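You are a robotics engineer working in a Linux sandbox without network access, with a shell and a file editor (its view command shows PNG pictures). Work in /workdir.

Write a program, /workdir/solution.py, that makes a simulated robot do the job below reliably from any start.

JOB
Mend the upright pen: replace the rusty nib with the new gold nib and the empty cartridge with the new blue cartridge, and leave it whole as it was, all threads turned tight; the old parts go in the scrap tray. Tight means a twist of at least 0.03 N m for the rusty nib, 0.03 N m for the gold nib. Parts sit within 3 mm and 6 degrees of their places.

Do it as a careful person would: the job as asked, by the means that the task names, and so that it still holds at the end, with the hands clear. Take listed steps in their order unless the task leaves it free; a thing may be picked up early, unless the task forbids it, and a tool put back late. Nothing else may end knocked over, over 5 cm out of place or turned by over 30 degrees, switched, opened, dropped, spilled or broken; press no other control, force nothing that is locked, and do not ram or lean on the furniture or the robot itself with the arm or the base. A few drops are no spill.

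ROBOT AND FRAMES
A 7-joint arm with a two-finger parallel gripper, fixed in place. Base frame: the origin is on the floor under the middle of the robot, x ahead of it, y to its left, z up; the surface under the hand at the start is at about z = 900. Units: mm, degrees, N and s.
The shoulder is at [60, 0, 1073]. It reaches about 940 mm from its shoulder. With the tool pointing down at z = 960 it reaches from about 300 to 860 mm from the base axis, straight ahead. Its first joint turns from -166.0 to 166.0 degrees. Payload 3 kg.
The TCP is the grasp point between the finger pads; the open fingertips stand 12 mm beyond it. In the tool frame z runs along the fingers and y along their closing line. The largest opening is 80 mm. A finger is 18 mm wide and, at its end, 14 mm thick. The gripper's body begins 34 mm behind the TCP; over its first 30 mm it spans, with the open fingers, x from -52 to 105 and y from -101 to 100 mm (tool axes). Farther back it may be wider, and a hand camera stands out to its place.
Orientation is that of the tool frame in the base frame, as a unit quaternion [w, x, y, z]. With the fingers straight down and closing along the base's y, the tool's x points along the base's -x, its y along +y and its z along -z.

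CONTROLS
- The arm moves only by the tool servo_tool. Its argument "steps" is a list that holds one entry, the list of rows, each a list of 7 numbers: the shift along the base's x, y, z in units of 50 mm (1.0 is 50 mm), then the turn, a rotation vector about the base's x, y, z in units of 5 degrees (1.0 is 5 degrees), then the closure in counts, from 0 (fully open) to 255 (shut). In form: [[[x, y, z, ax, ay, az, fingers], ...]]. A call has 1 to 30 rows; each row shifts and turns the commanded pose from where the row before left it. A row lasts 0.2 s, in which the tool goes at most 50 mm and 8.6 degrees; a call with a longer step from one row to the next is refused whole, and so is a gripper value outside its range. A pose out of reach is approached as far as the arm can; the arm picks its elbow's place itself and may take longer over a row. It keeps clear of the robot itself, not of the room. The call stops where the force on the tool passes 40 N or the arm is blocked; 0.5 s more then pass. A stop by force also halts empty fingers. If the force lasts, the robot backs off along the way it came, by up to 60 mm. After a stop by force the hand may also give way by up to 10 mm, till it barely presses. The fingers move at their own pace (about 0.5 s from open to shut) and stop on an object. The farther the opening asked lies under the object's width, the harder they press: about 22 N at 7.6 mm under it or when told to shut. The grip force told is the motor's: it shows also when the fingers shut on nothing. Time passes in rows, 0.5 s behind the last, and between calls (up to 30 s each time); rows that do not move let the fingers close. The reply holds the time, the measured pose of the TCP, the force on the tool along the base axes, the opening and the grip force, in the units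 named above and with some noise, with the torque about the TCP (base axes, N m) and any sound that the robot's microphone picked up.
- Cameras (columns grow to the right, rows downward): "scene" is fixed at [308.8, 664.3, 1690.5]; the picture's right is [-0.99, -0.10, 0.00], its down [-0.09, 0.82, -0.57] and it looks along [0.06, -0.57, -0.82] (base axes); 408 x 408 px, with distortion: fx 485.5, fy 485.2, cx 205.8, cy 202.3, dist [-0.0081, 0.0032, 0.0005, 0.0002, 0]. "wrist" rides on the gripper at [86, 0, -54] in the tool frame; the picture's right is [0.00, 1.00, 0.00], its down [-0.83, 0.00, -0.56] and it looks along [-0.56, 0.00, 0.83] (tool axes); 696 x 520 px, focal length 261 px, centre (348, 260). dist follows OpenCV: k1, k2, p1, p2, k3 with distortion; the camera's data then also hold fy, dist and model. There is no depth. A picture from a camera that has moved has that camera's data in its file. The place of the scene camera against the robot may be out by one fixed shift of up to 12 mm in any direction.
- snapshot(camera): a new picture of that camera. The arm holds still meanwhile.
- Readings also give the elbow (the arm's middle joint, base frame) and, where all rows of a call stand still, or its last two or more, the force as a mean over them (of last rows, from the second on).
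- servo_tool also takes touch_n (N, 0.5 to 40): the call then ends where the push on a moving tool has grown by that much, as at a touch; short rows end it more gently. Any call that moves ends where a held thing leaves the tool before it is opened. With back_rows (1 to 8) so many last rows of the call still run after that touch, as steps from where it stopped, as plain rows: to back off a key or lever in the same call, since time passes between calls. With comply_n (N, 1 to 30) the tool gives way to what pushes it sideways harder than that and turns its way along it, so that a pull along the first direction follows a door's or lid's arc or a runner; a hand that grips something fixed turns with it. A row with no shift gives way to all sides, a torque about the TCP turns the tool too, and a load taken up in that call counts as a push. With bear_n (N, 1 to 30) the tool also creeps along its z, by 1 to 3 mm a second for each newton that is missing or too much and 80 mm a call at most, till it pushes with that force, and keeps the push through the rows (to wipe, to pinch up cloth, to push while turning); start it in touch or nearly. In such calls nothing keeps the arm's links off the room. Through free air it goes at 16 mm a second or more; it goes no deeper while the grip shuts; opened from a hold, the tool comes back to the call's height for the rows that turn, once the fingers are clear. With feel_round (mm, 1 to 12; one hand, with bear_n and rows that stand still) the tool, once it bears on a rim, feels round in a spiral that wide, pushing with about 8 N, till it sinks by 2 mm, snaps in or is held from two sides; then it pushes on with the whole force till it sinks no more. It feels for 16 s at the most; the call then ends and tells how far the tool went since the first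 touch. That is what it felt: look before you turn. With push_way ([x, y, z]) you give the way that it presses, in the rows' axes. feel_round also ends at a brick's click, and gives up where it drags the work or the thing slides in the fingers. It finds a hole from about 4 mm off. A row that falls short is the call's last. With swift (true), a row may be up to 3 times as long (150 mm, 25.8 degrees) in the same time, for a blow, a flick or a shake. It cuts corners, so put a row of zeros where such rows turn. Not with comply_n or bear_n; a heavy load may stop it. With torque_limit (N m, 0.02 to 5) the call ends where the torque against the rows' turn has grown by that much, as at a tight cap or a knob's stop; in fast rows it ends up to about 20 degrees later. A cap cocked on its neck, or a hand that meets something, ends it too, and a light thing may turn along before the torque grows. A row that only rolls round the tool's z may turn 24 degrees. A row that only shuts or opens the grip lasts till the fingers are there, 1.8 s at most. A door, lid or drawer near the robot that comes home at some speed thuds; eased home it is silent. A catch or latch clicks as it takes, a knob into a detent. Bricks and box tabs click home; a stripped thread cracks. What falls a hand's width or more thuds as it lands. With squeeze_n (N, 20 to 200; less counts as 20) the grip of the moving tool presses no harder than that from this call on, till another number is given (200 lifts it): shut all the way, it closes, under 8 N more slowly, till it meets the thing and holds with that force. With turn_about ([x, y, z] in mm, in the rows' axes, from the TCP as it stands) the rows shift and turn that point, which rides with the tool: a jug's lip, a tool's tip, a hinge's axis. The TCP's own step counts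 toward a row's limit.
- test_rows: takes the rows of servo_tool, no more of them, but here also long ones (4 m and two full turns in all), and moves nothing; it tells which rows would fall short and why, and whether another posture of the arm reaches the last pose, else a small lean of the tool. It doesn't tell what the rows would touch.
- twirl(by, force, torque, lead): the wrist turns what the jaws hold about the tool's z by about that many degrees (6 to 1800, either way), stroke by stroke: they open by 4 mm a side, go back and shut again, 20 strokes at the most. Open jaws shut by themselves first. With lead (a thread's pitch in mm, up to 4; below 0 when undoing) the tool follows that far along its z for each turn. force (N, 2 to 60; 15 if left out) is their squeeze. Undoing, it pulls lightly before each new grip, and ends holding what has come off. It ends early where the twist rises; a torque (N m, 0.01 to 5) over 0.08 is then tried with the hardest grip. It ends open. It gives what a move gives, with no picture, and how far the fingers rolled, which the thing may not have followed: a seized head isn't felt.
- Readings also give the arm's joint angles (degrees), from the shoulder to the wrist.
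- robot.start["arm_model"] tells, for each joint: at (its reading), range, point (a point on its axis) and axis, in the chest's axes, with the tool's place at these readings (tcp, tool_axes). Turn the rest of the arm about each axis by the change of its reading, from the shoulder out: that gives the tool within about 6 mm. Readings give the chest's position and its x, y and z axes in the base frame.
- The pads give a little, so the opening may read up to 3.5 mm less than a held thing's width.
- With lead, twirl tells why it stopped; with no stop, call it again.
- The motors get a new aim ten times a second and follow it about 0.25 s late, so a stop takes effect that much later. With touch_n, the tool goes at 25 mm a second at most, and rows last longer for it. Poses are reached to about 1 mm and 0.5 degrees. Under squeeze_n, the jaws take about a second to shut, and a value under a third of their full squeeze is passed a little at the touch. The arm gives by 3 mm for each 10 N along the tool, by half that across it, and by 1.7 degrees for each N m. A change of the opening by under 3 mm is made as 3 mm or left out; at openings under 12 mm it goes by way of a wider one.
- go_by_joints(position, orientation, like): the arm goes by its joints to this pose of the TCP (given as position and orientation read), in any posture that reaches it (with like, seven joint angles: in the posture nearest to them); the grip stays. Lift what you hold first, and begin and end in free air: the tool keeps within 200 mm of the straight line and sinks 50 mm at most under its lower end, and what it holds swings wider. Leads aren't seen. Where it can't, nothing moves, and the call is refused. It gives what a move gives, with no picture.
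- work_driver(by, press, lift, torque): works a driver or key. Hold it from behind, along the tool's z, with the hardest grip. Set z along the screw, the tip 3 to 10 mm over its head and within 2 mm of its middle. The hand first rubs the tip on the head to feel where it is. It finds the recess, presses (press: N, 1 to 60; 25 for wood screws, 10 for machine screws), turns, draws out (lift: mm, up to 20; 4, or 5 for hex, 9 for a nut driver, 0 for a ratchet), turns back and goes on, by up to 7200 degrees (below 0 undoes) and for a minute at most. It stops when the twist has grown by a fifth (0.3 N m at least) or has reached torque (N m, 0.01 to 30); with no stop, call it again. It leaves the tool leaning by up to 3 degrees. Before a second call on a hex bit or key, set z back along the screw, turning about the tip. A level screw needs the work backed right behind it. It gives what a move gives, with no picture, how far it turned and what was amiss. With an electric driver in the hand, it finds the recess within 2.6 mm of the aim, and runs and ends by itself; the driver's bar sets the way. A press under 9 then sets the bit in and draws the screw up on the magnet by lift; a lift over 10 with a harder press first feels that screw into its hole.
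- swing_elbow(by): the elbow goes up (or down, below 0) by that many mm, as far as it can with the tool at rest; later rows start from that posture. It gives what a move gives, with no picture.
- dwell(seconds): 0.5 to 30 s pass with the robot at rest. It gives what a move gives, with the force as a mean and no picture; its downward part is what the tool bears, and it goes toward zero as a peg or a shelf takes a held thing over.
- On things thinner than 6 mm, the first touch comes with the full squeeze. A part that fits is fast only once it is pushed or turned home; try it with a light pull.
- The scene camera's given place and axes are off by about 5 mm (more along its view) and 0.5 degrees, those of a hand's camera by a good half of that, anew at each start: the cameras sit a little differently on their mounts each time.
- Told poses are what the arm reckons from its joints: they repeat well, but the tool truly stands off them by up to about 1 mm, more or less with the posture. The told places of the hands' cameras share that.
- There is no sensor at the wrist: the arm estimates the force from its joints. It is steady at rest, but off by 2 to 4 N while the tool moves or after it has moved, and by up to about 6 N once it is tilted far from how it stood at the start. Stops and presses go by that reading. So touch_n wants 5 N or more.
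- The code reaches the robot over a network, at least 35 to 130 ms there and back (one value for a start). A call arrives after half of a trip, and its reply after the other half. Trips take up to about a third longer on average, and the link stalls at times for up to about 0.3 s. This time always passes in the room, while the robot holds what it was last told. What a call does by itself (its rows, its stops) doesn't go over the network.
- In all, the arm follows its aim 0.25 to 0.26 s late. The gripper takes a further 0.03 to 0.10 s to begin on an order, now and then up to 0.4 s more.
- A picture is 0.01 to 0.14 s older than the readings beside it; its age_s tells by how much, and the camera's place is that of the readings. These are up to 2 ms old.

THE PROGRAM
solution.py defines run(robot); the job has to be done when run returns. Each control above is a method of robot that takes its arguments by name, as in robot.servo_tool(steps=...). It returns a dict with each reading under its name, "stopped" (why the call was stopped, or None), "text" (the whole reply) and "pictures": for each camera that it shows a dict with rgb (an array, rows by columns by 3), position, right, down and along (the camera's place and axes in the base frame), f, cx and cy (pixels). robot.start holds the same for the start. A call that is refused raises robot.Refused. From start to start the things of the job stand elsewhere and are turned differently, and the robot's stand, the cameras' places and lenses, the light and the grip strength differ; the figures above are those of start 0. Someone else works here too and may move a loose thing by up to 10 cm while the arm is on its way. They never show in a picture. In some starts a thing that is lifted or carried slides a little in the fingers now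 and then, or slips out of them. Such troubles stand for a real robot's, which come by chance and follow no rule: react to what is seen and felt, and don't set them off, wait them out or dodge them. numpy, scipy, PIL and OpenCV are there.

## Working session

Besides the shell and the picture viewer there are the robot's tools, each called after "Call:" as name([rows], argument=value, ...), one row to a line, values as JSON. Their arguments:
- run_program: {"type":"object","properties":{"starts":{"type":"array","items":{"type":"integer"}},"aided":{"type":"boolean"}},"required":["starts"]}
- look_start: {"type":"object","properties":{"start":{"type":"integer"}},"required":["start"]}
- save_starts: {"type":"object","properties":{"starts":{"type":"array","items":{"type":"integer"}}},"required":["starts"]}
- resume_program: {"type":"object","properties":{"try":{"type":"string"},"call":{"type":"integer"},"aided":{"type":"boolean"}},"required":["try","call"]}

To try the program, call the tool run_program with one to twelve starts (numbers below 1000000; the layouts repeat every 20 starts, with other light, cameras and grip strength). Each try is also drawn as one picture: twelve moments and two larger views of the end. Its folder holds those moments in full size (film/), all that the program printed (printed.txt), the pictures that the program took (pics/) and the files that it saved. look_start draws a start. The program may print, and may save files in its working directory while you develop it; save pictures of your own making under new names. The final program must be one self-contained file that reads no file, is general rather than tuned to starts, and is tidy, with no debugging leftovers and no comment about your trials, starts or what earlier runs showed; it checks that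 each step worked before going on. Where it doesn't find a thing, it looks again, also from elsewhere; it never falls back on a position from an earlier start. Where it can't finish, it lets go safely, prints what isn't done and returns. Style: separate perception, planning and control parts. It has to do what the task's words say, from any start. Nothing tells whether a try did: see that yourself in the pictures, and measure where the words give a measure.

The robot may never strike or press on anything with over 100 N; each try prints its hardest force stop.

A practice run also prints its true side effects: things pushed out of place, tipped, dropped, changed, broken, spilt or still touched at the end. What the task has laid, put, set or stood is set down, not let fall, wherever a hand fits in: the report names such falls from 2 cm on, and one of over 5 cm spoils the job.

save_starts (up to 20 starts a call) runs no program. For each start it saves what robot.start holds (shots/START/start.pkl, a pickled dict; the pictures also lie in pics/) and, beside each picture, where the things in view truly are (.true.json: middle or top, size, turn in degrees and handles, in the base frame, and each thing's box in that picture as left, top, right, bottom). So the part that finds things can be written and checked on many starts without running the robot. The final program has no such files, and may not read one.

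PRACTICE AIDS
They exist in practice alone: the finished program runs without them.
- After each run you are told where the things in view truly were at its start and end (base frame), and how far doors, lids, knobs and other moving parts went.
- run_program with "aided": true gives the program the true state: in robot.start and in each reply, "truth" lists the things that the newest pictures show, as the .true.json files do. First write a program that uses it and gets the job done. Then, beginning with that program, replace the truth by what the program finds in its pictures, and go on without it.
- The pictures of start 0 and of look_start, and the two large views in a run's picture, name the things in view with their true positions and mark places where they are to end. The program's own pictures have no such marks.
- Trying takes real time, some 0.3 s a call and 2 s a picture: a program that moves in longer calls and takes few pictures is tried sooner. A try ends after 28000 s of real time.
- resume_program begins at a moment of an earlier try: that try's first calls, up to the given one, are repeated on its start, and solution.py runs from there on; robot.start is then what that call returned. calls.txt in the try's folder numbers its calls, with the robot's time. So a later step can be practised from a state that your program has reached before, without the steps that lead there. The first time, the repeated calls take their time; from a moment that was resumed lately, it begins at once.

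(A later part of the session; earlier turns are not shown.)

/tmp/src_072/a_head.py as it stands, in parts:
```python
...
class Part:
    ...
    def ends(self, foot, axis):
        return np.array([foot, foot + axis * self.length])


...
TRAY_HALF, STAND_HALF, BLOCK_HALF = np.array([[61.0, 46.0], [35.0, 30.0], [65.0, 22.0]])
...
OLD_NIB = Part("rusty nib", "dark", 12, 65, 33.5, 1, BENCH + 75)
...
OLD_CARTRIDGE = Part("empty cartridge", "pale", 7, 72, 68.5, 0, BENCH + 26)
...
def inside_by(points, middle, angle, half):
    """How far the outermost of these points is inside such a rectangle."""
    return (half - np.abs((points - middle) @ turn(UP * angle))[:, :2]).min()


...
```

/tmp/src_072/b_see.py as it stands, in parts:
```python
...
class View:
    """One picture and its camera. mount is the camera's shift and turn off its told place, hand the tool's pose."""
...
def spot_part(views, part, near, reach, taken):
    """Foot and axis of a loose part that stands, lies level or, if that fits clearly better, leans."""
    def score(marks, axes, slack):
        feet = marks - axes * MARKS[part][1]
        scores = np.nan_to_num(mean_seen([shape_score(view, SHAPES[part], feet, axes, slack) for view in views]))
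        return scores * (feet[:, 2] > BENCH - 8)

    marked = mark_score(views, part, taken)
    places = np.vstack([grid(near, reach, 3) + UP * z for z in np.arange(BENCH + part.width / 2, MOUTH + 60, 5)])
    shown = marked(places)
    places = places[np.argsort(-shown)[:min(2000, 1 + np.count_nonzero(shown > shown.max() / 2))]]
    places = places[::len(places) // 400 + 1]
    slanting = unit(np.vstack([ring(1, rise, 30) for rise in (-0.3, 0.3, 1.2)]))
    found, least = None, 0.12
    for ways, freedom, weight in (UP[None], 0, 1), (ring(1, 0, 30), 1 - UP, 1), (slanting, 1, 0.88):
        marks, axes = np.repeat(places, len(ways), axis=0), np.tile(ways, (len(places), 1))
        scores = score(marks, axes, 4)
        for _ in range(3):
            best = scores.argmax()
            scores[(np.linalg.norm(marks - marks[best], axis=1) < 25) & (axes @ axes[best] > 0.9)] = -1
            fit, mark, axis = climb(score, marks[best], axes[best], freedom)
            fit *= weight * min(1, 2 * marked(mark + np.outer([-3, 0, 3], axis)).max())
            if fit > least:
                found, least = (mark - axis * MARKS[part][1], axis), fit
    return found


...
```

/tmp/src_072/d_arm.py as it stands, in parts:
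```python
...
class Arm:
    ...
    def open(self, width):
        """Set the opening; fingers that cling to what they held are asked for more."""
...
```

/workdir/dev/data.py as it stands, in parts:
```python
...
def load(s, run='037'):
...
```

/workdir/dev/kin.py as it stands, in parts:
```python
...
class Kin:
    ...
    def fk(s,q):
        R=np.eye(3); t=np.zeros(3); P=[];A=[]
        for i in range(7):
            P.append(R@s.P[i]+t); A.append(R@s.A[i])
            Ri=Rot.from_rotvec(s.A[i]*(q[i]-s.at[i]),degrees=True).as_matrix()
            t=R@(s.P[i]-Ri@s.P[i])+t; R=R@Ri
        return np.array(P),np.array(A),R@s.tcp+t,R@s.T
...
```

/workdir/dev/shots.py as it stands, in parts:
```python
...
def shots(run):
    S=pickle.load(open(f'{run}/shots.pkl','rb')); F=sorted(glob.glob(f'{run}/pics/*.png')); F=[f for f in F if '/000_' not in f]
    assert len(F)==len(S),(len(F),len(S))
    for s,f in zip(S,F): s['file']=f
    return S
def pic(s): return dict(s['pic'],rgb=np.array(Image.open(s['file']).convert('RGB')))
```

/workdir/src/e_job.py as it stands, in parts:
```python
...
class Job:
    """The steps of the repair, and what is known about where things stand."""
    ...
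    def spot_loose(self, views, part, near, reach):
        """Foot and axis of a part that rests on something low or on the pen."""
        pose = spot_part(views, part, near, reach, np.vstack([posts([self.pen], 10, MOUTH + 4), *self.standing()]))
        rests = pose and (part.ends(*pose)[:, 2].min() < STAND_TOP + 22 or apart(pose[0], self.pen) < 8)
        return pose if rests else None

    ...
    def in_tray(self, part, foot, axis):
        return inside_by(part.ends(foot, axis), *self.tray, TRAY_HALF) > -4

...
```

```bash
cd /workdir && grep -n -A4 "> limber" runs/073_start3004/trace.txt | cut -c1-170 | head -60; echo; grep -n "^>\|ELBOW" runs/073_start3004/trace.txt | cut -c1-150 | sed -n 1,400p | awk 'NR%6==0 || /:>/' | head -50; echo; tail -42 runs/073_start3004/trace.txt | cut -c1-220
```

```text
1:> limber
2-> survey
3-  > find_pen
4-    < spot_pen [518.0, 257.9, 0.0]
5-    #2 servo t 2.7 [364.6, 172.1, 1230.3] F [-0.1, -1.0, -1.1] w 80.2 ELBOW 74 [6, -39, 15, 129, 9, 88, 18]
--
39:> limber
40-> take_cap_off
41-  < choose_yaw -27.55
42-  > remove cap <function Job.take_cap_off.<locals>.<lambda> at 0x7fcf913a3c40> <bound method run.<locals>.wrap.<locals>.g of <<run_path>.Job object at 0x7fcf7b8c57f0>>
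43-    > pull_off cap -27.55 11 7.50 [14]
--
95:> limber
96-  #50 servo t 94.8 [363.4, 172.6, 1108.0] F [0.88, -1.07, -0.24] w 47.1
97-  #51 servo t 96.4 [363.6, 172.1, 1229.5] F [0.6, -1.0, -1.1] w 47.1
98-  #52 go_by t 97.7 [364.5, 171.8, 1230.2] F [0.0, -0.4, -1.0] w 47.1
99-> scrap_old_nib
--
207:> limber
208-  #117 servo t 220.7 [366.1, 171.5, 1104.2] F [0.8, -0.57, -0.84] w 25.8 ELBOW -164 [-106, 47, 143, 147, -26, 75, 24]
209-  #118 servo t 222.3 [365.9, 171.5, 1228.4] F [0.2, -0.8, -1.3] w 25.8 ELBOW -155 [-105, 45, 149, 129, -21, 92, 23]
210-> scrap_old_cartridge
211-  > stand_pen 29.41
--
262:          > limber
263-            #150 servo t 267.6 [363.9, 174.0, 1105.0] F [0.16, -1.42, -0.91] w 20.9 ELBOW -163 [-106, 47, 143, 147, -26, 75, 24]
264-            #151 servo t 269.2 [363.7, 173.0, 1230.4] F [1.1, -0.4, -1.1] w 20.9 ELBOW -156 [-104, 45, 149, 129, -21, 92, 23]
265-          > find_loose empty cartridge [518.5, 260.3, 1020.4]
266-            #152 servo t 273.1 [517.7, 261.1, 1124.1] F [1.52, -0.7, -0.93] w 20.9 ELBOW -25 [-107, 7, 139, 117, -5, 68, 93]

1:> limber
2:> survey
39:> limber
40:> take_cap_off
95:> limber
99:> scrap_old_nib
166:          #93 servo t 172.7 [519.7, 258.5, 1010.5] F [-0.1, -1.1, -0.9] w 25.5 ELBOW -3 [-19, 0, 48, 127, 0, 52, 75]
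175:        #99 servo t 184.0 [519.3, 258.8, 1022.5] F [0.6, -0.5, -1.9] w 11.8 ELBOW -157 [-57, 31, 93, 124, -36, 63, -149]
190:          #108 servo t 202.9 [508.1, 136.5, 932.9] F [1.62, -1.35, -1.2] w 11.8 ELBOW 60 [-122, -25, 123, 121, 49, 89, 22]
207:> limber
210:> scrap_old_cartridge
223:          #123 servo t 230.7 [521.2, 259.6, 1063.8] F [0.74, -0.21, -0.74] w 20.9 ELBOW -17 [-100, 4, 130, 122, -3, 60, 3]
231:          #129 servo t 239.4 [516.8, 263.6, 994.8] F [0.75, -2.16, -0.6] w 6.1 ELBOW 15 [-96, -3, 127, 128, -2, 49, 2]
237:          #135 servo t 246.6 [514.5, 267.3, 994.5] F [1.97, -2.86, 2.65] w 6.1 ELBOW 18 [-94, -3, 126, 128, -7, 50, 8]
250:        #144 servo t 257.1 [511.8, 276.1, 1050.9] F [0.5, 0.4, 1.1] w 6.1 ELBOW -8 [-90, 2, 124, 123, -12, 59, 12] stopped in row 9: the force on 
263:            #150 servo t 267.6 [363.9, 174.0, 1105.0] F [0.16, -1.42, -0.91] w 20.9 ELBOW -163 [-106, 47, 143, 147, -26, 75, 24]
275:            #160 servo t 288.6 [470.5, 415.6, 1063.7] F [0.75, 0.1, -1.45] w 20.9 ELBOW 51 [-78, -12, 120, 111, 11, 63, -188]
288:            #172 servo t 310.8 [463.9, 434.0, 1064.3] F [0.95, 0.45, 0.0] w 20.9 ELBOW 94 [-68, -21, 108, 108, 22, 66, -105]
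302:            #184 servo t 334.4 [517.8, 261.4, 1234.6] F [1.18, -0.02, -0.87] w 20.9 ELBOW 185 [-68, -44, 67, 98, 41, 98, 59]
315:            #196 servo t 358.5 [518.5, 284.5, 1064.9] F [1.58, -0.57, -0.31] w 20.9 ELBOW 6 [-20, -1, 51, 120, 1, 60, 0]
347:            #224 servo t 411.3 [520.1, 283.2, 1064.6] F [0.85, -0.73, -1.03] w 20.9 ELBOW -147 [-54, 30, 95, 118, -32, 68, -156]
360:            #236 servo t 433.6 [484.7, 264.4, 1064.3] F [0.83, -0.84, -1.72] w 20.9 ELBOW -229 [-58, 50, 105, 124, -49, 79, -53]
374:            #248 servo t 456.9 [516.3, 235.6, 1064.1] F [0.51, -0.86, -0.89] w 20.9 ELBOW -36 [-99, 8, 128, 125, -7, 59, 96]
387:            #260 servo t 479.1 [508.1, 250.1, 1087.1] F [1.29, -0.37, -1.3] w 20.9 ELBOW -53 [-91, 12, 123, 123, -11, 63, 8]
401:              #270 servo t 506.6 [507.2, 244.1, 1045.3] F [1.3, 0.4, 0.2] w 17.1 ELBOW -50 [-87, 10, 117, 128, -10, 57, -24]
409:              #277 servo t 520.4 [659.2, 242.2, 978.7] F [1.3, 1.3, -1.2] w 4.6 ELBOW 139 [-105, -38, 122, 100, 16, 59, -91] stopped in row 7: the
419:              #285 servo t 535.4 [639.3, 242.2, 1087.2] F [1.29, -0.62, -1.43] w 4.6 ELBOW 87 [-104, -24, 118, 97, 22, 71, -86]
427:              #292 servo t 552.6 [658.5, 240.9, 987.0] F [0.9, 0.2, -0.2] w 4.6 ELBOW 133 [-104, -34, 122, 103, 14, 55, -102]
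435:              #299 servo t 565.5 [639.0, 241.3, 987.0] F [0.2, -0.4, -1.1] w 4.2 ELBOW 130 [-101, -31, 120, 107, 12, 53, -101]
438:> stand_clear
447:    #306 servo t 581.5 [524.4, 80.0, 978.3] F [1.2, -1.5, -1.2] w 4.2 ELBOW 46 [-129, -20, 122, 118, 44, 92, 25]

            > sink 104.10 17.06 [659.1, 221.6, 967.5] 6
              #279 servo t 523.3 [658.8, 221.3, 1087.2] F [0.79, -0.76, -1.46] w 4.6 ELBOW 87 [-110, -25, 121, 95, 23, 72, -98]
              #280 servo t 524.7 [658.5, 221.3, 1087.4] F [0.9, 0.3, 0.0] w 4.6 ELBOW 121 [-103, -31, 115, 93, 11, 72, -91]
              #281 servo t 529.3 [658.2, 221.5, 987.2] F [0.4, -0.2, -1.4] w 4.6 ELBOW 137 [-105, -36, 121, 101, 15, 60, -91]
              #282 servo t 530.3 [659.1, 221.1, 987.3] F [-0.2, -0.3, -0.8] w 4.6 ELBOW 137 [-106, -36, 121, 101, 15, 60, -91]
              #283 servo t 532.3 [659.3, 221.0, 978.9] F [0.7, 1.2, -1.3] w 4.6 ELBOW 139 [-106, -37, 121, 101, 16, 59, -91] stopped in row 7: the force on the tool changed by as much a
            < sink False
            > sink 94.45 17.06 [639.5, 241.7, 967.5] 6
              #285 servo t 535.4 [639.3, 242.2, 1087.2] F [1.29, -0.62, -1.43] w 4.6 ELBOW 87 [-104, -24, 118, 97, 22, 71, -86]
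              #286 servo t 536.8 [639.4, 242.5, 1086.9] F [-0.2, 0.3, -1.2] w 4.6 ELBOW 123 [-101, -32, 115, 92, 12, 76, -80]
              #287 servo t 541.3 [639.2, 242.0, 987.0] F [-0.1, -0.7, -1.4] w 4.6 ELBOW 140 [-103, -37, 120, 100, 16, 65, -81]
              #288 servo t 543.4 [639.6, 242.4, 978.9] F [1.0, 0.2, -1.0] w 4.6 ELBOW 142 [-103, -38, 120, 100, 17, 64, -81] stopped in row 7: the force on the tool changed by as much a
            < sink False
            > sink 117.77 17.06 [658.6, 241.4, 967.5] 6
              #290 servo t 546.6 [658.1, 241.4, 1086.4] F [1.34, -0.5, -0.73] w 4.6 ELBOW 84 [-111, -26, 123, 93, 22, 72, -109]
              #291 servo t 548.0 [658.2, 241.2, 1087.2] F [0.7, 0.5, -1.4] w 4.6 ELBOW 115 [-101, -29, 117, 96, 9, 67, -102]
              #292 servo t 552.6 [658.5, 240.9, 987.0] F [0.9, 0.2, -0.2] w 4.6 ELBOW 133 [-104, -34, 122, 103, 14, 55, -102]
              #293 servo t 554.7 [658.9, 241.0, 978.7] F [1.4, 0.0, -0.9] w 4.2 ELBOW 134 [-105, -35, 123, 103, 14, 54, -102] stopped in row 7: the force on the tool changed by as much a
            < sink False
            > sink 118.45 17.06 [638.6, 241.4, 967.5] 6
              #295 servo t 557.5 [637.9, 241.5, 1087.3] F [0.72, -0.42, -1.11] w 4.2 ELBOW 82 [-106, -22, 120, 98, 20, 70, -108]
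              #296 servo t 558.9 [637.5, 241.6, 1087.7] F [0.9, 0.3, -1.8] w 4.2 ELBOW 105 [-97, -24, 115, 100, 5, 65, -99]
              #297 servo t 563.5 [638.2, 242.0, 987.2] F [-0.2, 0.3, -1.5] w 4.2 ELBOW 129 [-100, -31, 120, 108, 12, 53, -101]
              #298 servo t 564.5 [637.6, 241.1, 987.4] F [0.1, 0.0, -0.9] w 4.2 ELBOW 129 [-100, -31, 120, 108, 12, 53, -101]
              #299 servo t 565.5 [639.0, 241.3, 987.0] F [0.2, -0.4, -1.1] w 4.2 ELBOW 130 [-101, -31, 120, 107, 12, 53, -101]
              #300 servo t 567.6 [639.1, 241.3, 978.9] F [0.6, -0.1, -0.2] w 4.2 ELBOW 131 [-101, -32, 121, 108, 13, 53, -101] stopped in row 7: the force on the tool changed by as much a
            < sink False
> stand_clear
  > lay_in_tray
    > measure_tray
      #301 servo t 571.4 [522.6, 106.2, 1086.9] F [0.94, -0.37, -0.92] w 4.2 ELBOW -118 [-104, 25, 123, 130, -23, 66, -87]
      #302 snap [522.6, 106.2, 1086.9] empty cartridge [518, 115, 1045] y12.0 t17; pen barrel [520, 260, 943] y-67.0 t0; HELD empty cartridge x-10.2 y-0.1 slid9.3 t17
      > find_tray [V] [522.7, 106.4, 0.0]
        < spot_tray [[516.7, 112.4, 0.0],90]
    #304 servo t 578.3 [525.0, 80.3, 1087.3] F [1.2, -1.4, -1.4] w 4.2 ELBOW 10 [-124, -8, 117, 112, 36, 99, 36]
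    #305 servo t 579.3 [525.0, 79.9, 1087.0] F [0.97, -1.03, -1.19] w 4.2 ELBOW 9 [-124, -8, 117, 112, 36, 99, 36]
    #306 servo t 581.5 [524.4, 80.0, 978.3] F [1.2, -1.5, -1.2] w 4.2 ELBOW 46 [-129, -20, 122, 118, 44, 92, 25]
    #307 servo t 584.5 [534.4, 66.9, 933.5] F [1.5, -1.3, 0.6] w 4.2 ELBOW 66 [-133, -28, 124, 116, 48, 92, 19]
    > release empty cartridge
      #308 servo t 585.5 [534.4, 66.9, 933.5] F [1.3, -1.3, 0.14] w 21.3 ELBOW 66 [-133, -28, 124, 116, 48, 92, 19]
    #309 servo t 589.1 [534.5, 67.2, 1064.8] F [0.75, -0.65, -0.88] w 21.3 ELBOW -67 [-122, 16, 132, 131, -13, 60, 70]
  #310 servo t 590.3 [534.2, 67.2, 1134.3] F [0.3, 0.0, -1.3] w 21.3 ELBOW -79 [-122, 20, 135, 124, -14, 71, 71]
```

```bash
cd /workdir && cat dev/shots.py dev/kin.py | head -70; grep -n "go_by_joints" runs/073_start3004/calls.txt | cut -c1-300
```

```text
import pickle,glob,numpy as np
from PIL import Image
def shots(run):
    S=pickle.load(open(f'{run}/shots.pkl','rb')); F=sorted(glob.glob(f'{run}/pics/*.png')); F=[f for f in F if '/000_' not in f]
    assert len(F)==len(S),(len(F),len(S))
    for s,f in zip(S,F): s['file']=f
    return S
def pic(s): return dict(s['pic'],rgb=np.array(Image.open(s['file']).convert('RGB')))
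import pickle, numpy as np
from scipy.spatial.transform import Rotation as Rot
class Kin:
    def __init__(s, st):
        m=st['arm_model']; s.at=np.array(m['at']); c=np.array(st['chest position'])
        s.P=np.array(m['point'])+c; s.A=np.array(m['axis']); s.A/=np.linalg.norm(s.A,axis=1)[:,None]; s.tcp=np.array(m['tcp'])+c; s.T=np.array(m['tool_axes']).T
    def fk(s,q):
        R=np.eye(3); t=np.zeros(3); P=[];A=[]
        for i in range(7):
            P.append(R@s.P[i]+t); A.append(R@s.A[i])
            Ri=Rot.from_rotvec(s.A[i]*(q[i]-s.at[i]),degrees=True).as_matrix()
            t=R@(s.P[i]-Ri@s.P[i])+t; R=R@Ri
        return np.array(P),np.array(A),R@s.tcp+t,R@s.T
    def caps(s,q):
        P,A,p,T=s.fk(q); w=P[4]; a=A[4]; y=A[5]
        C={'upper':(P[0],P[2],62),'elbow':(P[3]-A[3]*60,P[3]+A[3]*60,65),'fore':(w-384*a,w-260*a,60),'f2':(w-260*a,w-190*a+70*y,45),'plate':(w-200*a+85*y,w+85*y,35),'wrist':(w-10*y,w+75*y,55),
           'l7':(P[6]-A[6]*130,P[6]+A[6]*0,50),'hand':(p-T[:,2]*70-T[:,1]*70,p-T[:,2]*70+T[:,1]*70,40),'cam':(p-T[:,2]*60,p-T[:,2]*60+T[:,0]*90,30),'fing':(p,p-T[:,2]*50,30)}
        return C
    def gap(s,q):
        best=(1e9,'')
        for n,(a,b,r) in s.caps(q).items():
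            pts=a+(b-a)*np.linspace(0,1,15)[:,None]
            d=np.linalg.norm(pts[:,:2]-[-165,172],axis=1).min()-r-25
            best=min(best,(d,n))
            h=np.hypot(np.maximum(0,np.linalg.norm(pts[:,:2]-[-165,172],axis=1)-95),np.maximum(0,np.abs(pts[:,2]-1555)-40)).min()-r
            best=min(best,(h,n+'/head'))
        return int(best[0]),best[1]
3:3 4.1 s go_by_joints
52:52 97.7 s go_by_joints
```

```bash
cd /workdir && ls shots | head -3; python3 - <<'E'
import sys; sys.path.insert(0,'dev')
from kin import *
import glob,re
st=pickle.load(open('shots/0/start.pkl','rb')); K=Kin(st)
def path(a,b):
    a,b=np.array(a,float),np.array(b,float)
    P=np.array([K.fk(a+(b-a)*t)[2] for t in np.linspace(0,1,21)])
    return P[0].round(),P[-1].round(),'dev',np.linalg.norm(P-P[0],axis=1).max().round(),'sink',(min(P[0,2],P[-1,2])-P[:,2].min()).round()
print(path([-105,45,149,129,-21,92,23],[29,-20,0,131,0,69,0]))
print(path([-105,45,149,129,-21,92,23],[29,-10,0,115,0,77,0]))
# all limber calls: posture before, and whether go_by followed
rows=[]
for f in sorted(glob.glob('runs/07[23]*/trace.txt')):
    L=open(f).read().split('\n')
    for i,l in enumerate(L):
        if l.strip()=='> limber' and 'servo' in L[i+1]:
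            m=re.search(r'ELBOW (\S+) (\[.*?\])',L[i+2]); rows.append(('go_by' in L[i+3], m and m.group(2), f[5:18], re.search(r'ELBOW.*',L[i+3]) and 'go_by' in L[i+3] and L[i+3][-50:]))
for r in sorted(rows,key=lambda r:(r[0],r[1] or '')):
    if r[1]: print(r)
E
grep -n "go_by" runs/073_start3005/calls.txt | head -3; sed -n 1,12p runs/073_start3004/trace.txt | cut -c1-200
```

```text
0
1
10
(array([ 370.,  169., 1225.]), array([ 450.,  216., 1130.]), 'dev', np.float64(277.0), 'sink', np.float64(176.0))
(array([ 370.,  169., 1225.]), array([ 497.,  242., 1169.]), 'dev', np.float64(256.0), 'sink', np.float64(182.0))
(False, '[-101, 45, 151, 129, -20, 92, 21]', '073_start3011', None)
(False, '[-104, 45, 149, 129, -21, 92, 23]', '073_start3004', None)
(False, '[-105, 45, 149, 129, -21, 92, 23]', '073_start3004', None)
(False, '[-46, 49, 146, 128, -25, 94, 27]', '073_start3012', None)
(False, '[-50, 47, 148, 129, -23, 93, 25]', '073_start3012', None)
(False, '[-55, 45, 150, 129, -20, 92, 22]', '073_start3012', None)
(False, '[-58, 44, 150, 129, -20, 91, 21]', '072_start3008', None)
(False, '[-58, 45, 149, 129, -21, 92, 23]', '072_start3009', None)
(False, '[-59, 45, 150, 129, -20, 91, 22]', '072_start3009', None)
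(False, '[-59, 45, 150, 129, -20, 92, 22]', '072_start3009', None)
(False, '[-59, 45, 150, 129, -20, 92, 22]', '072_start3009', None)
(False, '[-63, 44, 151, 129, -20, 91, 22]', '072_start3014', None)
(False, '[-88, 46, 149, 129, -21, 92, 23]', '072_start3001', None)
(True, '[-1, -42, 23, 129, 16, 90, -18]', '072_start3011', None)
(True, '[-102, 44, 151, 129, -20, 91, 21]', '073_start3011', None)
(True, '[-3, -42, 25, 129, 16, 90, -17]', '072_start3011', None)
(True, '[-4, -43, 25, 129, 17, 90, -18]', '073_start3011', None)
(True, '[-4, -43, 25, 130, 17, 90, -19]', '073_start3011', None)
(True, '[-44, 50, 145, 128, -26, 94, 28]', '072_start3012', None)
(True, '[-53, 46, 149, 129, -21, 92, 23]', '073_start3012', None)
(True, '[-58, 45, 150, 129, -20, 92, 23]', '072_start3007', None)
(True, '[-58, 47, 148, 128, -22, 93, 25]', '072_start3014', None)
(True, '[-59, 44, 151, 129, -19, 91, 21]', '072_start3008', None)
(True, '[-6, -41, 20, 129, 13, 89, -14]', '072_start3006', None)
(True, '[-7, -42, 23, 129, 15, 89, -16]', '073_start3005', None)
(True, '[-87, 46, 149, 129, -22, 92, 23]', '072_start3001', None)
(True, '[0, -41, 22, 129, 15, 89, -16]', '072_start3011', None)
(True, '[1, -41, 22, 130, 14, 89, -15]', '073_start3011', None)
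(True, '[10, -42, 23, 130, 15, 89, -17]', '072_start3001', None)
(True, '[101, -40, -21, 129, -13, 89, 15]', '072_start3015', None)
(True, '[112, -41, -21, 129, -14, 89, 15]', '072_start3012', None)
(True, '[113, -41, -22, 129, -14, 89, 16]', '073_start3012', None)
(True, '[14, -39, 17, 129, 10, 88, -11]', '072_start3003', None)
(True, '[15, -51, 35, 128, 27, 96, -30]', '072_start3014', None)
(True, '[22, -39, 15, 130, 9, 88, -10]', '072_start3018', None)
(True, '[22, -39, 16, 130, 9, 88, -10]', '072_start3002', None)
(True, '[24, -48, 33, 128, 24, 94, -27]', '072_start3008', None)
(True, '[25, -38, 13, 130, 8, 88, -9]', '072_start3002', None)
(True, '[25, -45, 29, 129, 20, 91, -21]', '072_start3015', None)
(True, '[25, -49, 34, 128, 25, 95, -28]', '073_start3012', None)
(True, '[30, -45, 29, 129, 20, 92, -22]', '072_start3007', None)
(True, '[38, -43, 26, 129, 17, 90, -19]', '072_start3008', None)
(True, '[39, -41, 20, 130, 13, 89, -15]', '072_start3015', None)
(True, '[39, -43, 27, 129, 18, 91, -20]', '072_start3012', None)
(True, '[4, -43, 26, 129, 18, 90, -20]', '072_start3001', None)
(True, '[40, -42, 23, 129, 15, 89, -16]', '072_start3009', None)
(True, '[40, -43, 26, 129, 17, 90, -19]', '073_start3012', None)
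(True, '[43, -41, 21, 129, 14, 89, -15]', '072_start3007', None)
(True, '[49, -39, 14, 130, 8, 88, -9]', '072_start3015', None)
(True, '[51, -39, -16, 130, -11, 88, 11]', '073_start3005', None)
(True, '[52, -39, -17, 129, -11, 88, 12]', '073_start3005', None)
(True, '[53, -39, 16, 130, 10, 88, -11]', '072_start3008', None)
3:3 4.6 s go_by_joints
23:23 46.3 s go_by_joints
121:121 229.5 s go_by_joints
> limber
> survey
  > find_pen
    < spot_pen [518.0, 257.9, 0.0]
    #2 servo t 2.7 [364.6, 172.1, 1230.3] F [-0.1, -1.0, -1.1] w 80.2 ELBOW 74 [6, -39, 15, 129, 9, 88, 18]
    #3 go_by t 4.1 [364.5, 171.8, 1230.1] F [-0.2, -0.9, -0.5] w 80.2
    #4 snap [364.5, 171.8, 1230.1] blue cartridge [476, 454, 941] y-65.0 t0; gold nib [457, 495, 957] y-65.0 t0; pen cap [519, 260, 1017] y-90.0 t0; pen barrel [520, 260, 943] y-90.0 t0; scrap tray [5
    < spot_pen [514.5, 253.8, 0.0]
    #5 servo t 8.2 [515.2, 253.2, 1082.2] F [1.32, -0.75, -1.5] w 80.2
    #6 snap [515.2, 253.2, 1082.2] 
    #7 servo t 12.1 [515.1, 252.9, 1082.4] F [0.13, -0.12, -0.67] w 80.2
    #8 snap [515.1, 252.9, 1082.4] 
```

```bash
cd /workdir && python3 - <<'E'
import sys; sys.path.insert(0,'dev')
from kin import *
import glob,re,json
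from scipy.optimize import least_squares
st=pickle.load(open('shots/0/start.pkl','rb')); K=Kin(st)
pens={}
for f in glob.glob('runs/0[5-7]*/trace.txt'):
    m=re.search(r'> grip cap \[([-\d.]+), ([-\d.]+)',open(f).read())
    if m: pens[int(f.split('start')[1].split('/')[0])%20]=(float(m.group(1)),float(m.group(2)))
print({k:(int(np.hypot(x-60,y)),int(np.degrees(np.arctan2(y,x-60)))) for k,(x,y) in sorted(pens.items())})
def frame(yaw): return Rot.from_euler('z',yaw,degrees=True).as_matrix()@np.diag([-1.,1,-1])
def ik(pos,yaw,q0,fix):
    def r(q):
        _,_,p,T=K.fk(q); return np.r_[p-pos,Rot.from_matrix(T@frame(yaw).T).as_rotvec()*300,(q[fix[0]]-fix[1])*5]
    s=least_squares(r,q0); return s.x,np.abs(s.fun).max()
def path(a,b):
    P=np.array([K.fk(a+(b-a)*t)[2] for t in np.linspace(0,1,21)])
    return 'dev',int(np.linalg.norm(P-P[0],axis=1).max()),'sink',int(P[0,2]-P[:,2].min())
for r,z in (350,1230),(480,1230),(520,1230),(550,1230),(520,1150),(540,1150):
    pos=np.array([60+r,0,z]); up,_=ik(pos,0,[0,-10,0,115,0,77,0],(2,0))
    print(r,z,'upright',up.round())
    for q3 in (30,60,90,120,150):
        for q2 in ((-20,) if q3<90 else (20,-20)):
            q,e=ik(pos,0,[-q3,q2,q3,115,0,77,0],(2,q3))
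            if e<1: print('   ',q.round(),*path(q,up))
E
```

```text
{0: (443, 35), 1: (509, 44), 2: (438, 45), 3: (405, 39), 4: (527, 29), 5: (460, 26), 6: (394, 23), 7: (496, 75), 8: (565, 77), 9: (496, 75), 10: (474, 40), 11: (555, 33), 12: (524, 80), 13: (374, 34), 14: (539, 72), 15: (473, 70), 16: (438, 45), 17: (417, 30), 18: (438, 44), 19: (438, 45)}
350 1230 upright [ -0. -37.  -0. 130.  -0.  87.  -0.]
    [-46. -46.  30. 129.  21.  92. -23.] dev 17 sink 0
    [-134.   46.  150.  129.  -21.   92.   23.] dev 248 sink 246
    [-134.   46.  150.  129.  -21.   92.   23.] dev 248 sink 246
480 1230 upright [ -0. -14.   0. 111.  -0.  83.  -0.]
    [-35. -17.  30. 111.   8.  84.  -7.] dev 6 sink 0
    [-145.   17.  150.  111.   -8.   84.    7.] dev 130 sink 127
    [-145.   17.  150.  111.   -8.   84.    7.] dev 130 sink 127
520 1230 upright [ -0.  -7.   0. 104.  -0.  84.  -0.]
    [-33.  -9.  30. 104.   4.  84.  -3.] dev 3 sink 0
    [-69. -17.  60. 103.  15.  86. -11.] dev 28 sink 0
    [-111.   17.  120.  103.  -15.   86.   11.] dev 93 sink 90
    [-111.   17.  120.  103.  -15.   86.   11.] dev 93 sink 90
    [-147.    9.  150.  104.   -4.   84.    3.] dev 71 sink 69
    [-147.    9.  150.  104.   -4.   84.    3.] dev 71 sink 69
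550 1230 upright [-0. -2.  0. 97. -0. 85. -0.]
    [-31.  -2.  30.  97.   1.  85.  -1.] dev 0 sink 0
    [-62.  -4.  60.  97.   3.  85.  -3.] dev 6 sink 0
    [-118.    4.  120.   97.   -3.   85.    3.] dev 24 sink 23
    [-118.    4.  120.   97.   -3.   85.    3.] dev 24 sink 23
    [-149.    2.  150.   97.   -1.   85.    1.] dev 19 sink 18
    [-149.    2.  150.   97.   -1.   85.    1.] dev 19 sink 18
520 1150 upright [ -0.  -7.  -0. 115.  -0.  72.  -0.]
    [-32.  -9.  30. 115.   4.  72.  -3.] dev 2 sink 0
    [-66. -16.  60. 115.  14.  74. -11.] dev 24 sink 0
    [-114.   16.  120.  115.  -14.   74.   11.] dev 87 sink 87
    [-114.   16.  120.  115.  -14.   74.   11.] dev 87 sink 87
    [-148.    9.  150.  115.   -4.   72.    3.] dev 69 sink 68
    [-148.    9.  150.  115.   -4.   72.    3.] dev 69 sink 68
540 1150 upright [ -0.  -4.   0. 111.  -0.  72.  -0.]
    [-31.  -4.  30. 111.   2.  73.  -2.] dev 1 sink 0
    [-63.  -8.  60. 111.   7.  73.  -5.] dev 12 sink 0
    [-117.    8.  120.  111.   -7.   73.    5.] dev 47 sink 46
    [-117.    8.  120.  111.   -7.   73.    5.] dev 47 sink 46
    [-149.    4.  150.  111.   -2.   73.    2.] dev 37 sink 37
    [-149.    4.  150.  111.   -2.   73.    2.] dev 37 sink 37
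```

```bash
cd /workdir && ls shots/0 shots/0/pics; python3 - <<'E'
import json,glob,numpy as np,pickle
seen={}
for f in glob.glob('shots/*/pics/*.true.json'):
    d=json.load(open(f)); d=d if isinstance(d,list) else d.get('things',d)
    for t in d:
        if 'centre' in t and t['centre'][2]+t.get('size',[0,0,0])[2]/2>1000: seen.setdefault(t['name'],t)
for f in glob.glob('runs/065*/shots.pkl')+glob.glob('runs/073*/shots.pkl'):
    for s in pickle.load(open(f,'rb')):
        for t in s['truth'] or []:
            if 'centre' in t and t['centre'][2]+t.get('size',[0,0,0])[2]/2>1000: seen.setdefault(t['name'],t)
for k,t in seen.items(): print({a:b for a,b in t.items() if a not in('box',)})
E
```

```text
shots/0:
pics
start.pkl

shots/0/pics:
000_scene.json
000_scene.png
000_scene.true.json
000_wrist.json
000_wrist.png
000_wrist.true.json
{'name': 'pen cap', 'centre': [369.0, 260.0, 1017.0], 'size': [17.0, 20.0, 74.0], 'yaw': -90.0, 'tilt': 0, 'foot_top_z': [980.0, 1054.0]}
{'name': 'hot foil press lever', 'centre': [743.0, 23.0, 1222.0], 'handles': [[727.0, 23.0, 1266.0]], 'moves': 'turns', 'axis': [0.0, -1.0, 0.0], 'pivot': [780.0, 23.0, 1120.0], 'now': -0.0, 'shut_open': [0.0, 65.0]}
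{'name': 'hot foil press ram', 'centre': [755.0, 130.0, 1086.0], 'moves': 'slides', 'axis': [0.0, 0.0, -1.0], 'now': -0.0, 'shut_open': [0.0, 36.0]}
{'name': 'rusty nib', 'centre': [423.0, 265.0, 1008.0], 'size': [13.0, 13.0, 65.0], 'yaw': -90.0, 'tilt': 4, 'foot_top_z': [975.0, 1041.0]}
{'name': 'empty cartridge', 'centre': [184.0, 485.0, 969.0], 'size': [7.0, 7.0, 72.0], 'yaw': -45.0, 'tilt': 6, 'foot_top_z': [933.0, 1006.0]}
{'name': 'blue cartridge', 'centre': [184.0, 481.0, 1051.0], 'size': [7.0, 7.0, 72.0], 'yaw': 64.0, 'tilt': 0, 'foot_top_z': [1015.0, 1087.0]}
{'name': 'gold nib', 'centre': [183.0, 482.0, 1063.0], 'size': [13.0, 13.0, 65.0], 'yaw': -34.0, 'tilt': 0, 'foot_top_z': [1030.0, 1095.0]}
```

View /workdir/runs/073_start3005/film.png

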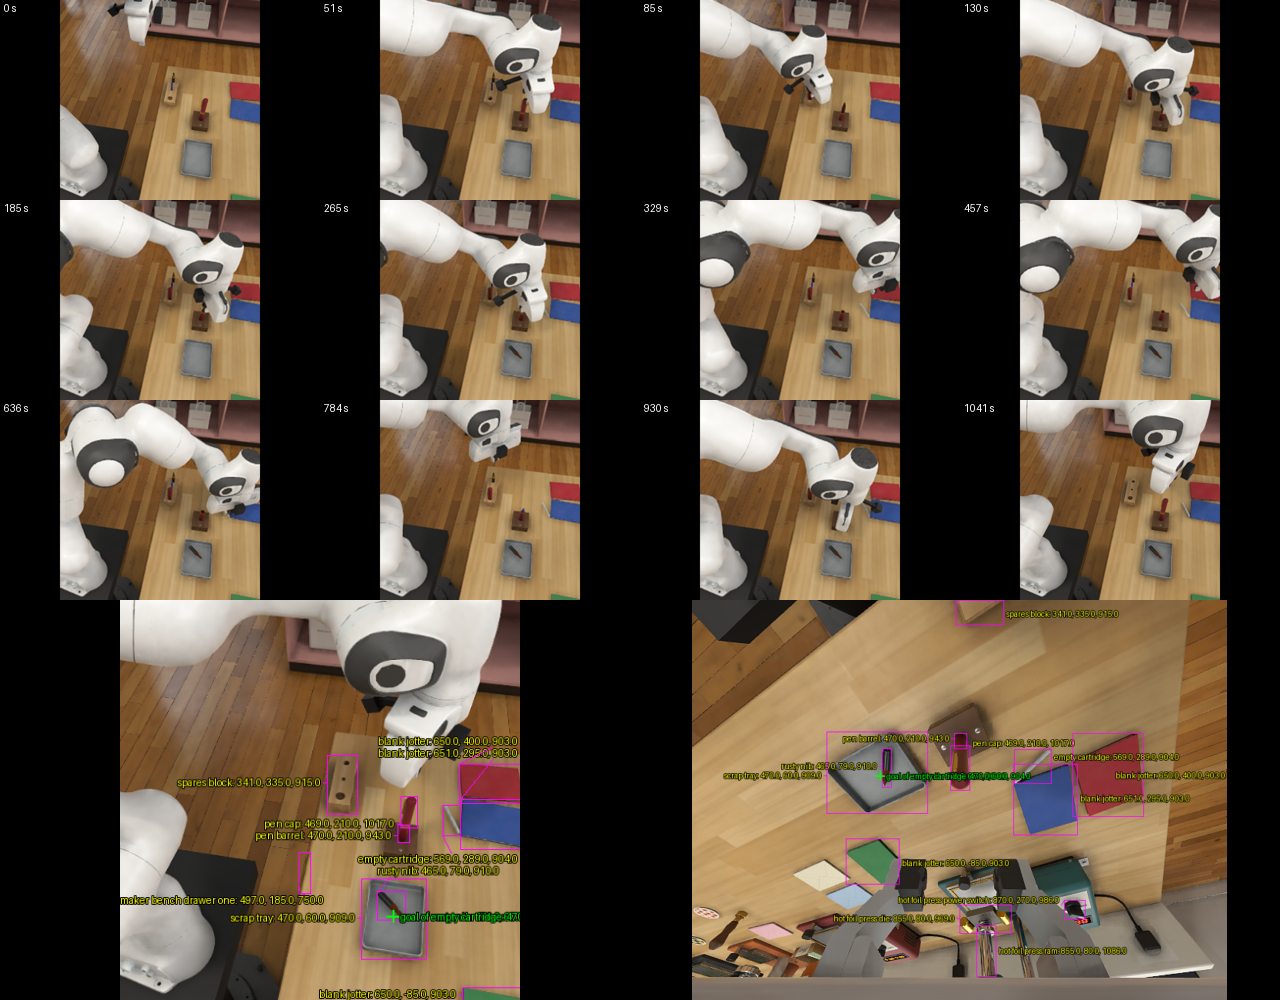

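```bash
cd /workdir && python3 - <<'E'
import sys; sys.path.insert(0,'dev')
from kin import *
import glob
from scipy.optimize import least_squares
print(sorted({tuple(np.round(pickle.load(open(f,'rb'))['chest position'])) for f in glob.glob('shots/*/start.pkl')},key=lambda c:c[2])[::3])
st=pickle.load(open('shots/0/start.pkl','rb')); K=Kin(st)
def frame(yaw): return Rot.from_euler('z',yaw,degrees=True).as_matrix()@np.diag([-1.,1,-1])
def ik(pos,yaw,q0,fix):
    def r(q):
        _,_,p,T=K.fk(q); return np.r_[p-pos,Rot.from_matrix(T@frame(yaw).T).as_rotvec()*300,(q[fix[0]]-fix[1])*5]
    s=least_squares(r,q0); return s.x,np.abs(s.fun).max()
def path(a,b):
    P=np.array([K.fk(a+(b-a)*t)[2] for t in np.linspace(0,1,21)])
    return 'dev',int(np.linalg.norm(P-P[0],axis=1).max()),'sink',int(P[0,2]-P[:,2].min())
for r,z in (540,1280),(548,1280),(556,1280):
    pos=np.array([60+r,0,z]); up,_=ik(pos,0,[0,-10,0,115,0,77,0],(2,0))
    print(r,z,'upright',up.round())
    for q2 in (5,10,20,30,45,60,-20,-45):
        q,e=ik(pos,0,[-90,q2,90,100,-q2,90,0],(1,q2))
        if e<1: print('   ',q.round(),*path(q,up))
E
cat > dev/t14.py <<'E'
"""Tray check offline: positives (part laid) and negatives (cartridge asked for while only the nib is there)."""
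import sys,re,glob; sys.path.insert(0,'dev')
from shots import *
exec(''.join(open(f'src/{n}.py').read() for n in ('a_head','b_see','c_plan','d_arm','e_job')))
from multiprocessing import Pool
def one(d):
    T=open(d+'/trace.txt').read(); out=[]
    try: S={s['n']:s for s in shots(d)}
    except Exception: return out
    first=True
    for m in re.finditer(r'> seen_in_tray ([a-z ]+)\n(.*?)< seen_in_tray (\w+)',T,re.S):
        ns=[int(n) for n in re.findall(r'#(\d+) snap',m.group(2))][-2:]
        t=re.findall(r'< spot_tray \[\[([-\d.]+), ([-\d.]+), 0.0\],(\d+)\]',m.group(2))[-1]
        j=Job.__new__(Job); j.tray=(np.array([float(t[0]),float(t[1]),0]),float(t[2])); j.pen=S[ns[0]]['pen']; j.seated=set()
        views=[View(pic(S[n]),S[n]['mount']) for n in ns]
        part=OLD_NIB if 'nib' in m.group(1) else OLD_CARTRIDGE
        for p,want in [(part,m.group(3)=='True' and '073_start3005' not in d+'x'*(part is OLD_NIB) or part is OLD_NIB and m.group(3)=='True')]+[(OLD_CARTRIDGE,False)]*(part is OLD_NIB and first):
            pose=j.spot_loose(views,p,j.tray[0],80)
            e=None if pose is None else p.ends(*pose)
            out.append((d[5:],p.name,want,bool(pose is not None and j.in_tray(p,*pose)),None if e is None else (e[:,2].round().tolist(),round(inside_by(e,*j.tray,TRAY_HALF),1)),round(globals().get('LEAST',[0])[0],2)))
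        first=False
    return out
if __name__=='__main__':
    with Pool(2) as P:
        for rows in P.imap(one,sorted(sum([glob.glob(f'runs/{a}_start*') for a in sys.argv[1:]],[]))):
            for r in rows: print('OK ' if r[2]==r[3] else 'BAD',*r,flush=True)
E
sed -i 's/^    return found\n\n\ndef resting/XX/' src/b_see.py
sed "s/found, least = (mark - axis \* MARKS\[part\]\[1\], axis), fit/found, least = (mark - axis * MARKS[part][1], axis), fit; globals()['LEAST']=[fit]/" src/b_see.py > /tmp/b_see.py
sed -i "s#exec(''.join(open(f'src/{n}.py').read() for n in ('a_head','b_see','c_plan','d_arm','e_job')))#exec(''.join(open(f'src/{n}.py').read() for n in ('a_head','b_see','c_plan','d_arm','e_job')).replace('axis), fit','axis), fit; globals()[\"LEAST\"]=[fit]').replace('found, least = None, 0.12','found, least = None, 0.12; globals()[\"LEAST\"]=[0]'))#" dev/t14.py
time python3 dev/t14.py 069 072 073 2>&1 | sort -k3,5 -s | cut -c1-130
```

```text
[(np.float64(-0.0), np.float64(-0.0), np.float64(1073.0))]
540 1280 upright [-0. -2. -0. 90. -0. 92. -0.]
    [-113.    5.  116.   90.   -5.   92.    3.] dev 29 sink 27
    [-98.  10. 105.  90. -10.  93.   7.] dev 46 sink 43
    [-88.  20. 103.  89. -20.  95.  14.] dev 80 sink 75
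    [-81.  30. 105.  89. -29.  99.  21.] dev 114 sink 106
    [-73.  45. 111.  87. -44. 107.  30.] dev 162 sink 147
    [-63.  60. 120.  85. -58. 118.  38.] dev 211 sink 180
    [-92. -20.  77.  89.  20.  95. -14.] dev 64 sink 0
    [-107.  -45.   69.   87.   44.  107.  -30.] dev 162 sink 0
548 1280 upright [-0. -1.  0. 88. -0. 92. -0.]
    [-94.   5.  98.  88.  -5.  92.   4.] dev 20 sink 19
    [-89.  10.  97.  88. -10.  93.   7.] dev 38 sink 36
    [-83.  20.  99.  88. -20.  95.  14.] dev 74 sink 69
    [-78.  30. 103.  87. -30.  99.  21.] dev 108 sink 100
    [-71.  45. 110.  85. -44. 107.  30.] dev 157 sink 142
    [-62.  60. 119.  83. -59. 119.  37.] dev 207 sink 175
    [-97. -20.  81.  88.  20.  95. -14.] dev 73 sink 0
    [-109.  -45.   70.   85.   44.  107.  -30.] dev 172 sink 0
556 1280 upright [-0.  1. -0. 86. -0. 93. -0.]
    [-76.   5.  80.  86.  -5.  93.   3.] dev 13 sink 12
    [-80.  10.  88.  86. -10.  93.   7.] dev 31 sink 29
    [-79.  20.  95.  86. -20.  96.  14.] dev 67 sink 63
    [-75.  30. 100.  85. -30.  99.  20.] dev 102 sink 94
    [-69.  45. 108.  83. -45. 108.  29.] dev 152 sink 136
    [-60.  60. 119.  81. -60. 119.  37.] dev 203 sink 170
    [-101.  -20.   85.   86.   20.   96.  -14.] dev 81 sink 0
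    [-111.  -45.   72.   83.   45.  108.  -29.] dev 182 sink 0
BAD 069_start2005 empty cartridge False True ([917.0, 917.0], np.float64(-3.5)) 0.54
BAD 069_start3000 empty cartridge False True ([911.0, 911.0], np.float64(-3.1)) 0.57
BAD 069_start3010 empty cartridge False True ([916.0, 916.0], np.float64(-0.2)) 0.43
OK  069_start3013 empty cartridge False False None 0.45
BAD 069_start3015 empty cartridge False True ([915.0, 915.0], np.float64(-0.2)) 0.49
OK  069_start3016 empty cartridge False False ([902.0, 902.0], np.float64(-8.1)) 0.45
OK  069_start3017 empty cartridge False False ([896.0, 952.0], np.float64(-10.3)) 0.44
BAD 069_start3018 empty cartridge False True ([916.0, 916.0], np.float64(-1.2)) 0.56
OK  069_start3019 empty cartridge False False ([905.0, 913.0], np.float64(-5.8)) 0.46
OK  072_start3001 empty cartridge False False ([901.0, 901.0], np.float64(-9.2)) 0.47
BAD 072_start3002 empty cartridge False True ([910.0, 910.0], np.float64(-3.4)) 0.46
BAD 072_start3003 empty cartridge False True ([914.0, 914.0], np.float64(-2.7)) 0.44
OK  072_start3006 empty cartridge False False ([902.0, 960.0], np.float64(-8.2)) 0.38
OK  072_start3007 empty cartridge False False ([912.0, 912.0], np.float64(-4.6)) 0.56
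BAD 072_start3008 empty cartridge False True ([921.0, 921.0], np.float64(0.5)) 0.59
BAD 072_start3009 empty cartridge False True ([913.0, 913.0], np.float64(-0.6)) 0.55
BAD 072_start3011 empty cartridge False True ([922.0, 916.0], np.float64(-0.6)) 0.5
OK  072_start3012 empty cartridge False False ([908.0, 908.0], np.float64(-7.5)) 0.48
OK  072_start3014 empty cartridge False False ([909.0, 909.0], np.float64(-5.0)) 0.43
BAD 072_start3015 empty cartridge False True ([922.0, 922.0], np.float64(4.0)) 0.47
BAD 072_start3018 empty cartridge False True ([915.0, 915.0], np.float64(-1.7)) 0.56
OK  073_start3004 empty cartridge False False ([897.0, 957.0], np.float64(-9.7)) 0.42
OK  073_start3005 empty cartridge False False ([916.0, 916.0], np.float64(-4.2)) 0.55
BAD 073_start3005 empty cartridge False True ([917.0, 917.0], np.float64(-2.5)) 0.54
OK  073_start3011 empty cartridge False False ([903.0, 903.0], np.float64(-7.9)) 0.54
BAD 073_start3012 empty cartridge False True ([919.0, 919.0], np.float64(-1.4)) 0.55
OK  069_start2005 empty cartridge True True ([909.0, 909.0], np.float64(11.9)) 0.9
OK  069_start3000 empty cartridge True True ([908.0, 908.0], np.float64(12.6)) 0.91
OK  069_start3010 empty cartridge True True ([909.0, 909.0], np.float64(12.0)) 0.92
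OK  069_start3013 empty cartridge True True ([909.0, 909.0], np.float64(12.5)) 0.93
OK  069_start3015 empty cartridge True True ([910.0, 910.0], np.float64(10.4)) 0.92
OK  069_start3016 empty cartridge True True ([908.0, 908.0], np.float64(13.3)) 0.93
OK  069_start3017 empty cartridge True True ([907.0, 907.0], np.float64(12.6)) 0.92
OK  069_start3018 empty cartridge True True ([911.0, 911.0], np.float64(12.7)) 0.94
OK  069_start3019 empty cartridge True True ([909.0, 909.0], np.float64(13.1)) 0.91
OK  072_start3001 empty cartridge True True ([909.0, 909.0], np.float64(17.8)) 0.92
OK  072_start3002 empty cartridge True True ([908.0, 908.0], np.float64(21.2)) 0.93
OK  072_start3003 empty cartridge True True ([907.0, 907.0], np.float64(13.5)) 0.92
OK  072_start3006 empty cartridge True True ([906.0, 906.0], np.float64(16.5)) 0.93
OK  072_start3007 empty cartridge True True ([914.0, 914.0], np.float64(-2.3)) 0.51
OK  072_start3008 empty cartridge True True ([908.0, 908.0], np.float64(19.3)) 0.91
OK  072_start3009 empty cartridge True True ([907.0, 907.0], np.float64(13.8)) 0.9
OK  072_start3011 empty cartridge True True ([909.0, 909.0], np.float64(4.3)) 0.93
OK  072_start3014 empty cartridge True True ([909.0, 909.0], np.float64(17.5)) 0.92
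OK  072_start3015 empty cartridge True True ([909.0, 909.0], np.float64(1.6)) 0.92
OK  072_start3018 empty cartridge True True ([911.0, 911.0], np.float64(19.4)) 0.91
OK  073_start3011 empty cartridge True True ([910.0, 910.0], np.float64(4.0)) 0.91
OK  073_start3012 empty cartridge True True ([908.0, 908.0], np.float64(11.1)) 0.89
OK  069_start2005 rusty nib True True ([910.0, 910.0], np.float64(14.1)) 0.44
OK  069_start3000 rusty nib True True ([911.0, 911.0], np.float64(2.5)) 0.44
OK  069_start3010 rusty nib True True ([908.0, 908.0], np.float64(15.5)) 0.42
OK  069_start3013 rusty nib True True ([910.0, 910.0], np.float64(11.4)) 0.55
OK  069_start3015 rusty nib True True ([911.0, 911.0], np.float64(13.3)) 0.49
OK  069_start3016 rusty nib True True ([910.0, 910.0], np.float64(15.6)) 0.56
OK  069_start3017 rusty nib True True ([907.0, 907.0], np.float64(8.3)) 0.49
OK  069_start3018 rusty nib True True ([911.0, 911.0], np.float64(23.2)) 0.49
OK  069_start3019 rusty nib True True ([908.0, 908.0], np.float64(6.3)) 0.49
OK  072_start3001 rusty nib True True ([908.0, 908.0], np.float64(12.5)) 0.51
OK  072_start3002 rusty nib True True ([909.0, 909.0], np.float64(11.8)) 0.52
OK  072_start3003 rusty nib True True ([910.0, 910.0], np.float64(10.0)) 0.3
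OK  072_start3006 rusty nib True True ([908.0, 908.0], np.float64(9.5)) 0.52
OK  072_start3007 rusty nib True True ([909.0, 909.0], np.float64(6.7)) 0.39
OK  072_start3008 rusty nib True True ([910.0, 910.0], np.float64(7.5)) 0.47
OK  072_start3009 rusty nib True True ([909.0, 909.0], np.float64(-0.7)) 0.41
OK  072_start3011 rusty nib True True ([910.0, 910.0], np.float64(14.2)) 0.5
OK  072_start3012 rusty nib True True ([911.0, 911.0], np.float64(20.2)) 0.5
OK  072_start3014 rusty nib True True ([911.0, 911.0], np.float64(11.0)) 0.49
OK  072_start3015 rusty nib True True ([909.0, 909.0], np.float64(-0.4)) 0.5
OK  072_start3018 rusty nib True True ([909.0, 909.0], np.float64(13.4)) 0.5
OK  073_start3004 rusty nib True True ([909.0, 909.0], np.float64(-2.1)) 0.35
OK  073_start3005 rusty nib True True ([910.0, 910.0], np.float64(13.4)) 0.46
OK  073_start3011 rusty nib True True ([911.0, 911.0], np.float64(17.7)) 0.5
OK  073_start3012 rusty nib True True ([908.0, 908.0], np.float64(18.4)) 0.46
real	0m23.784s
user	0m43.109s
sys	0m1.735s
```

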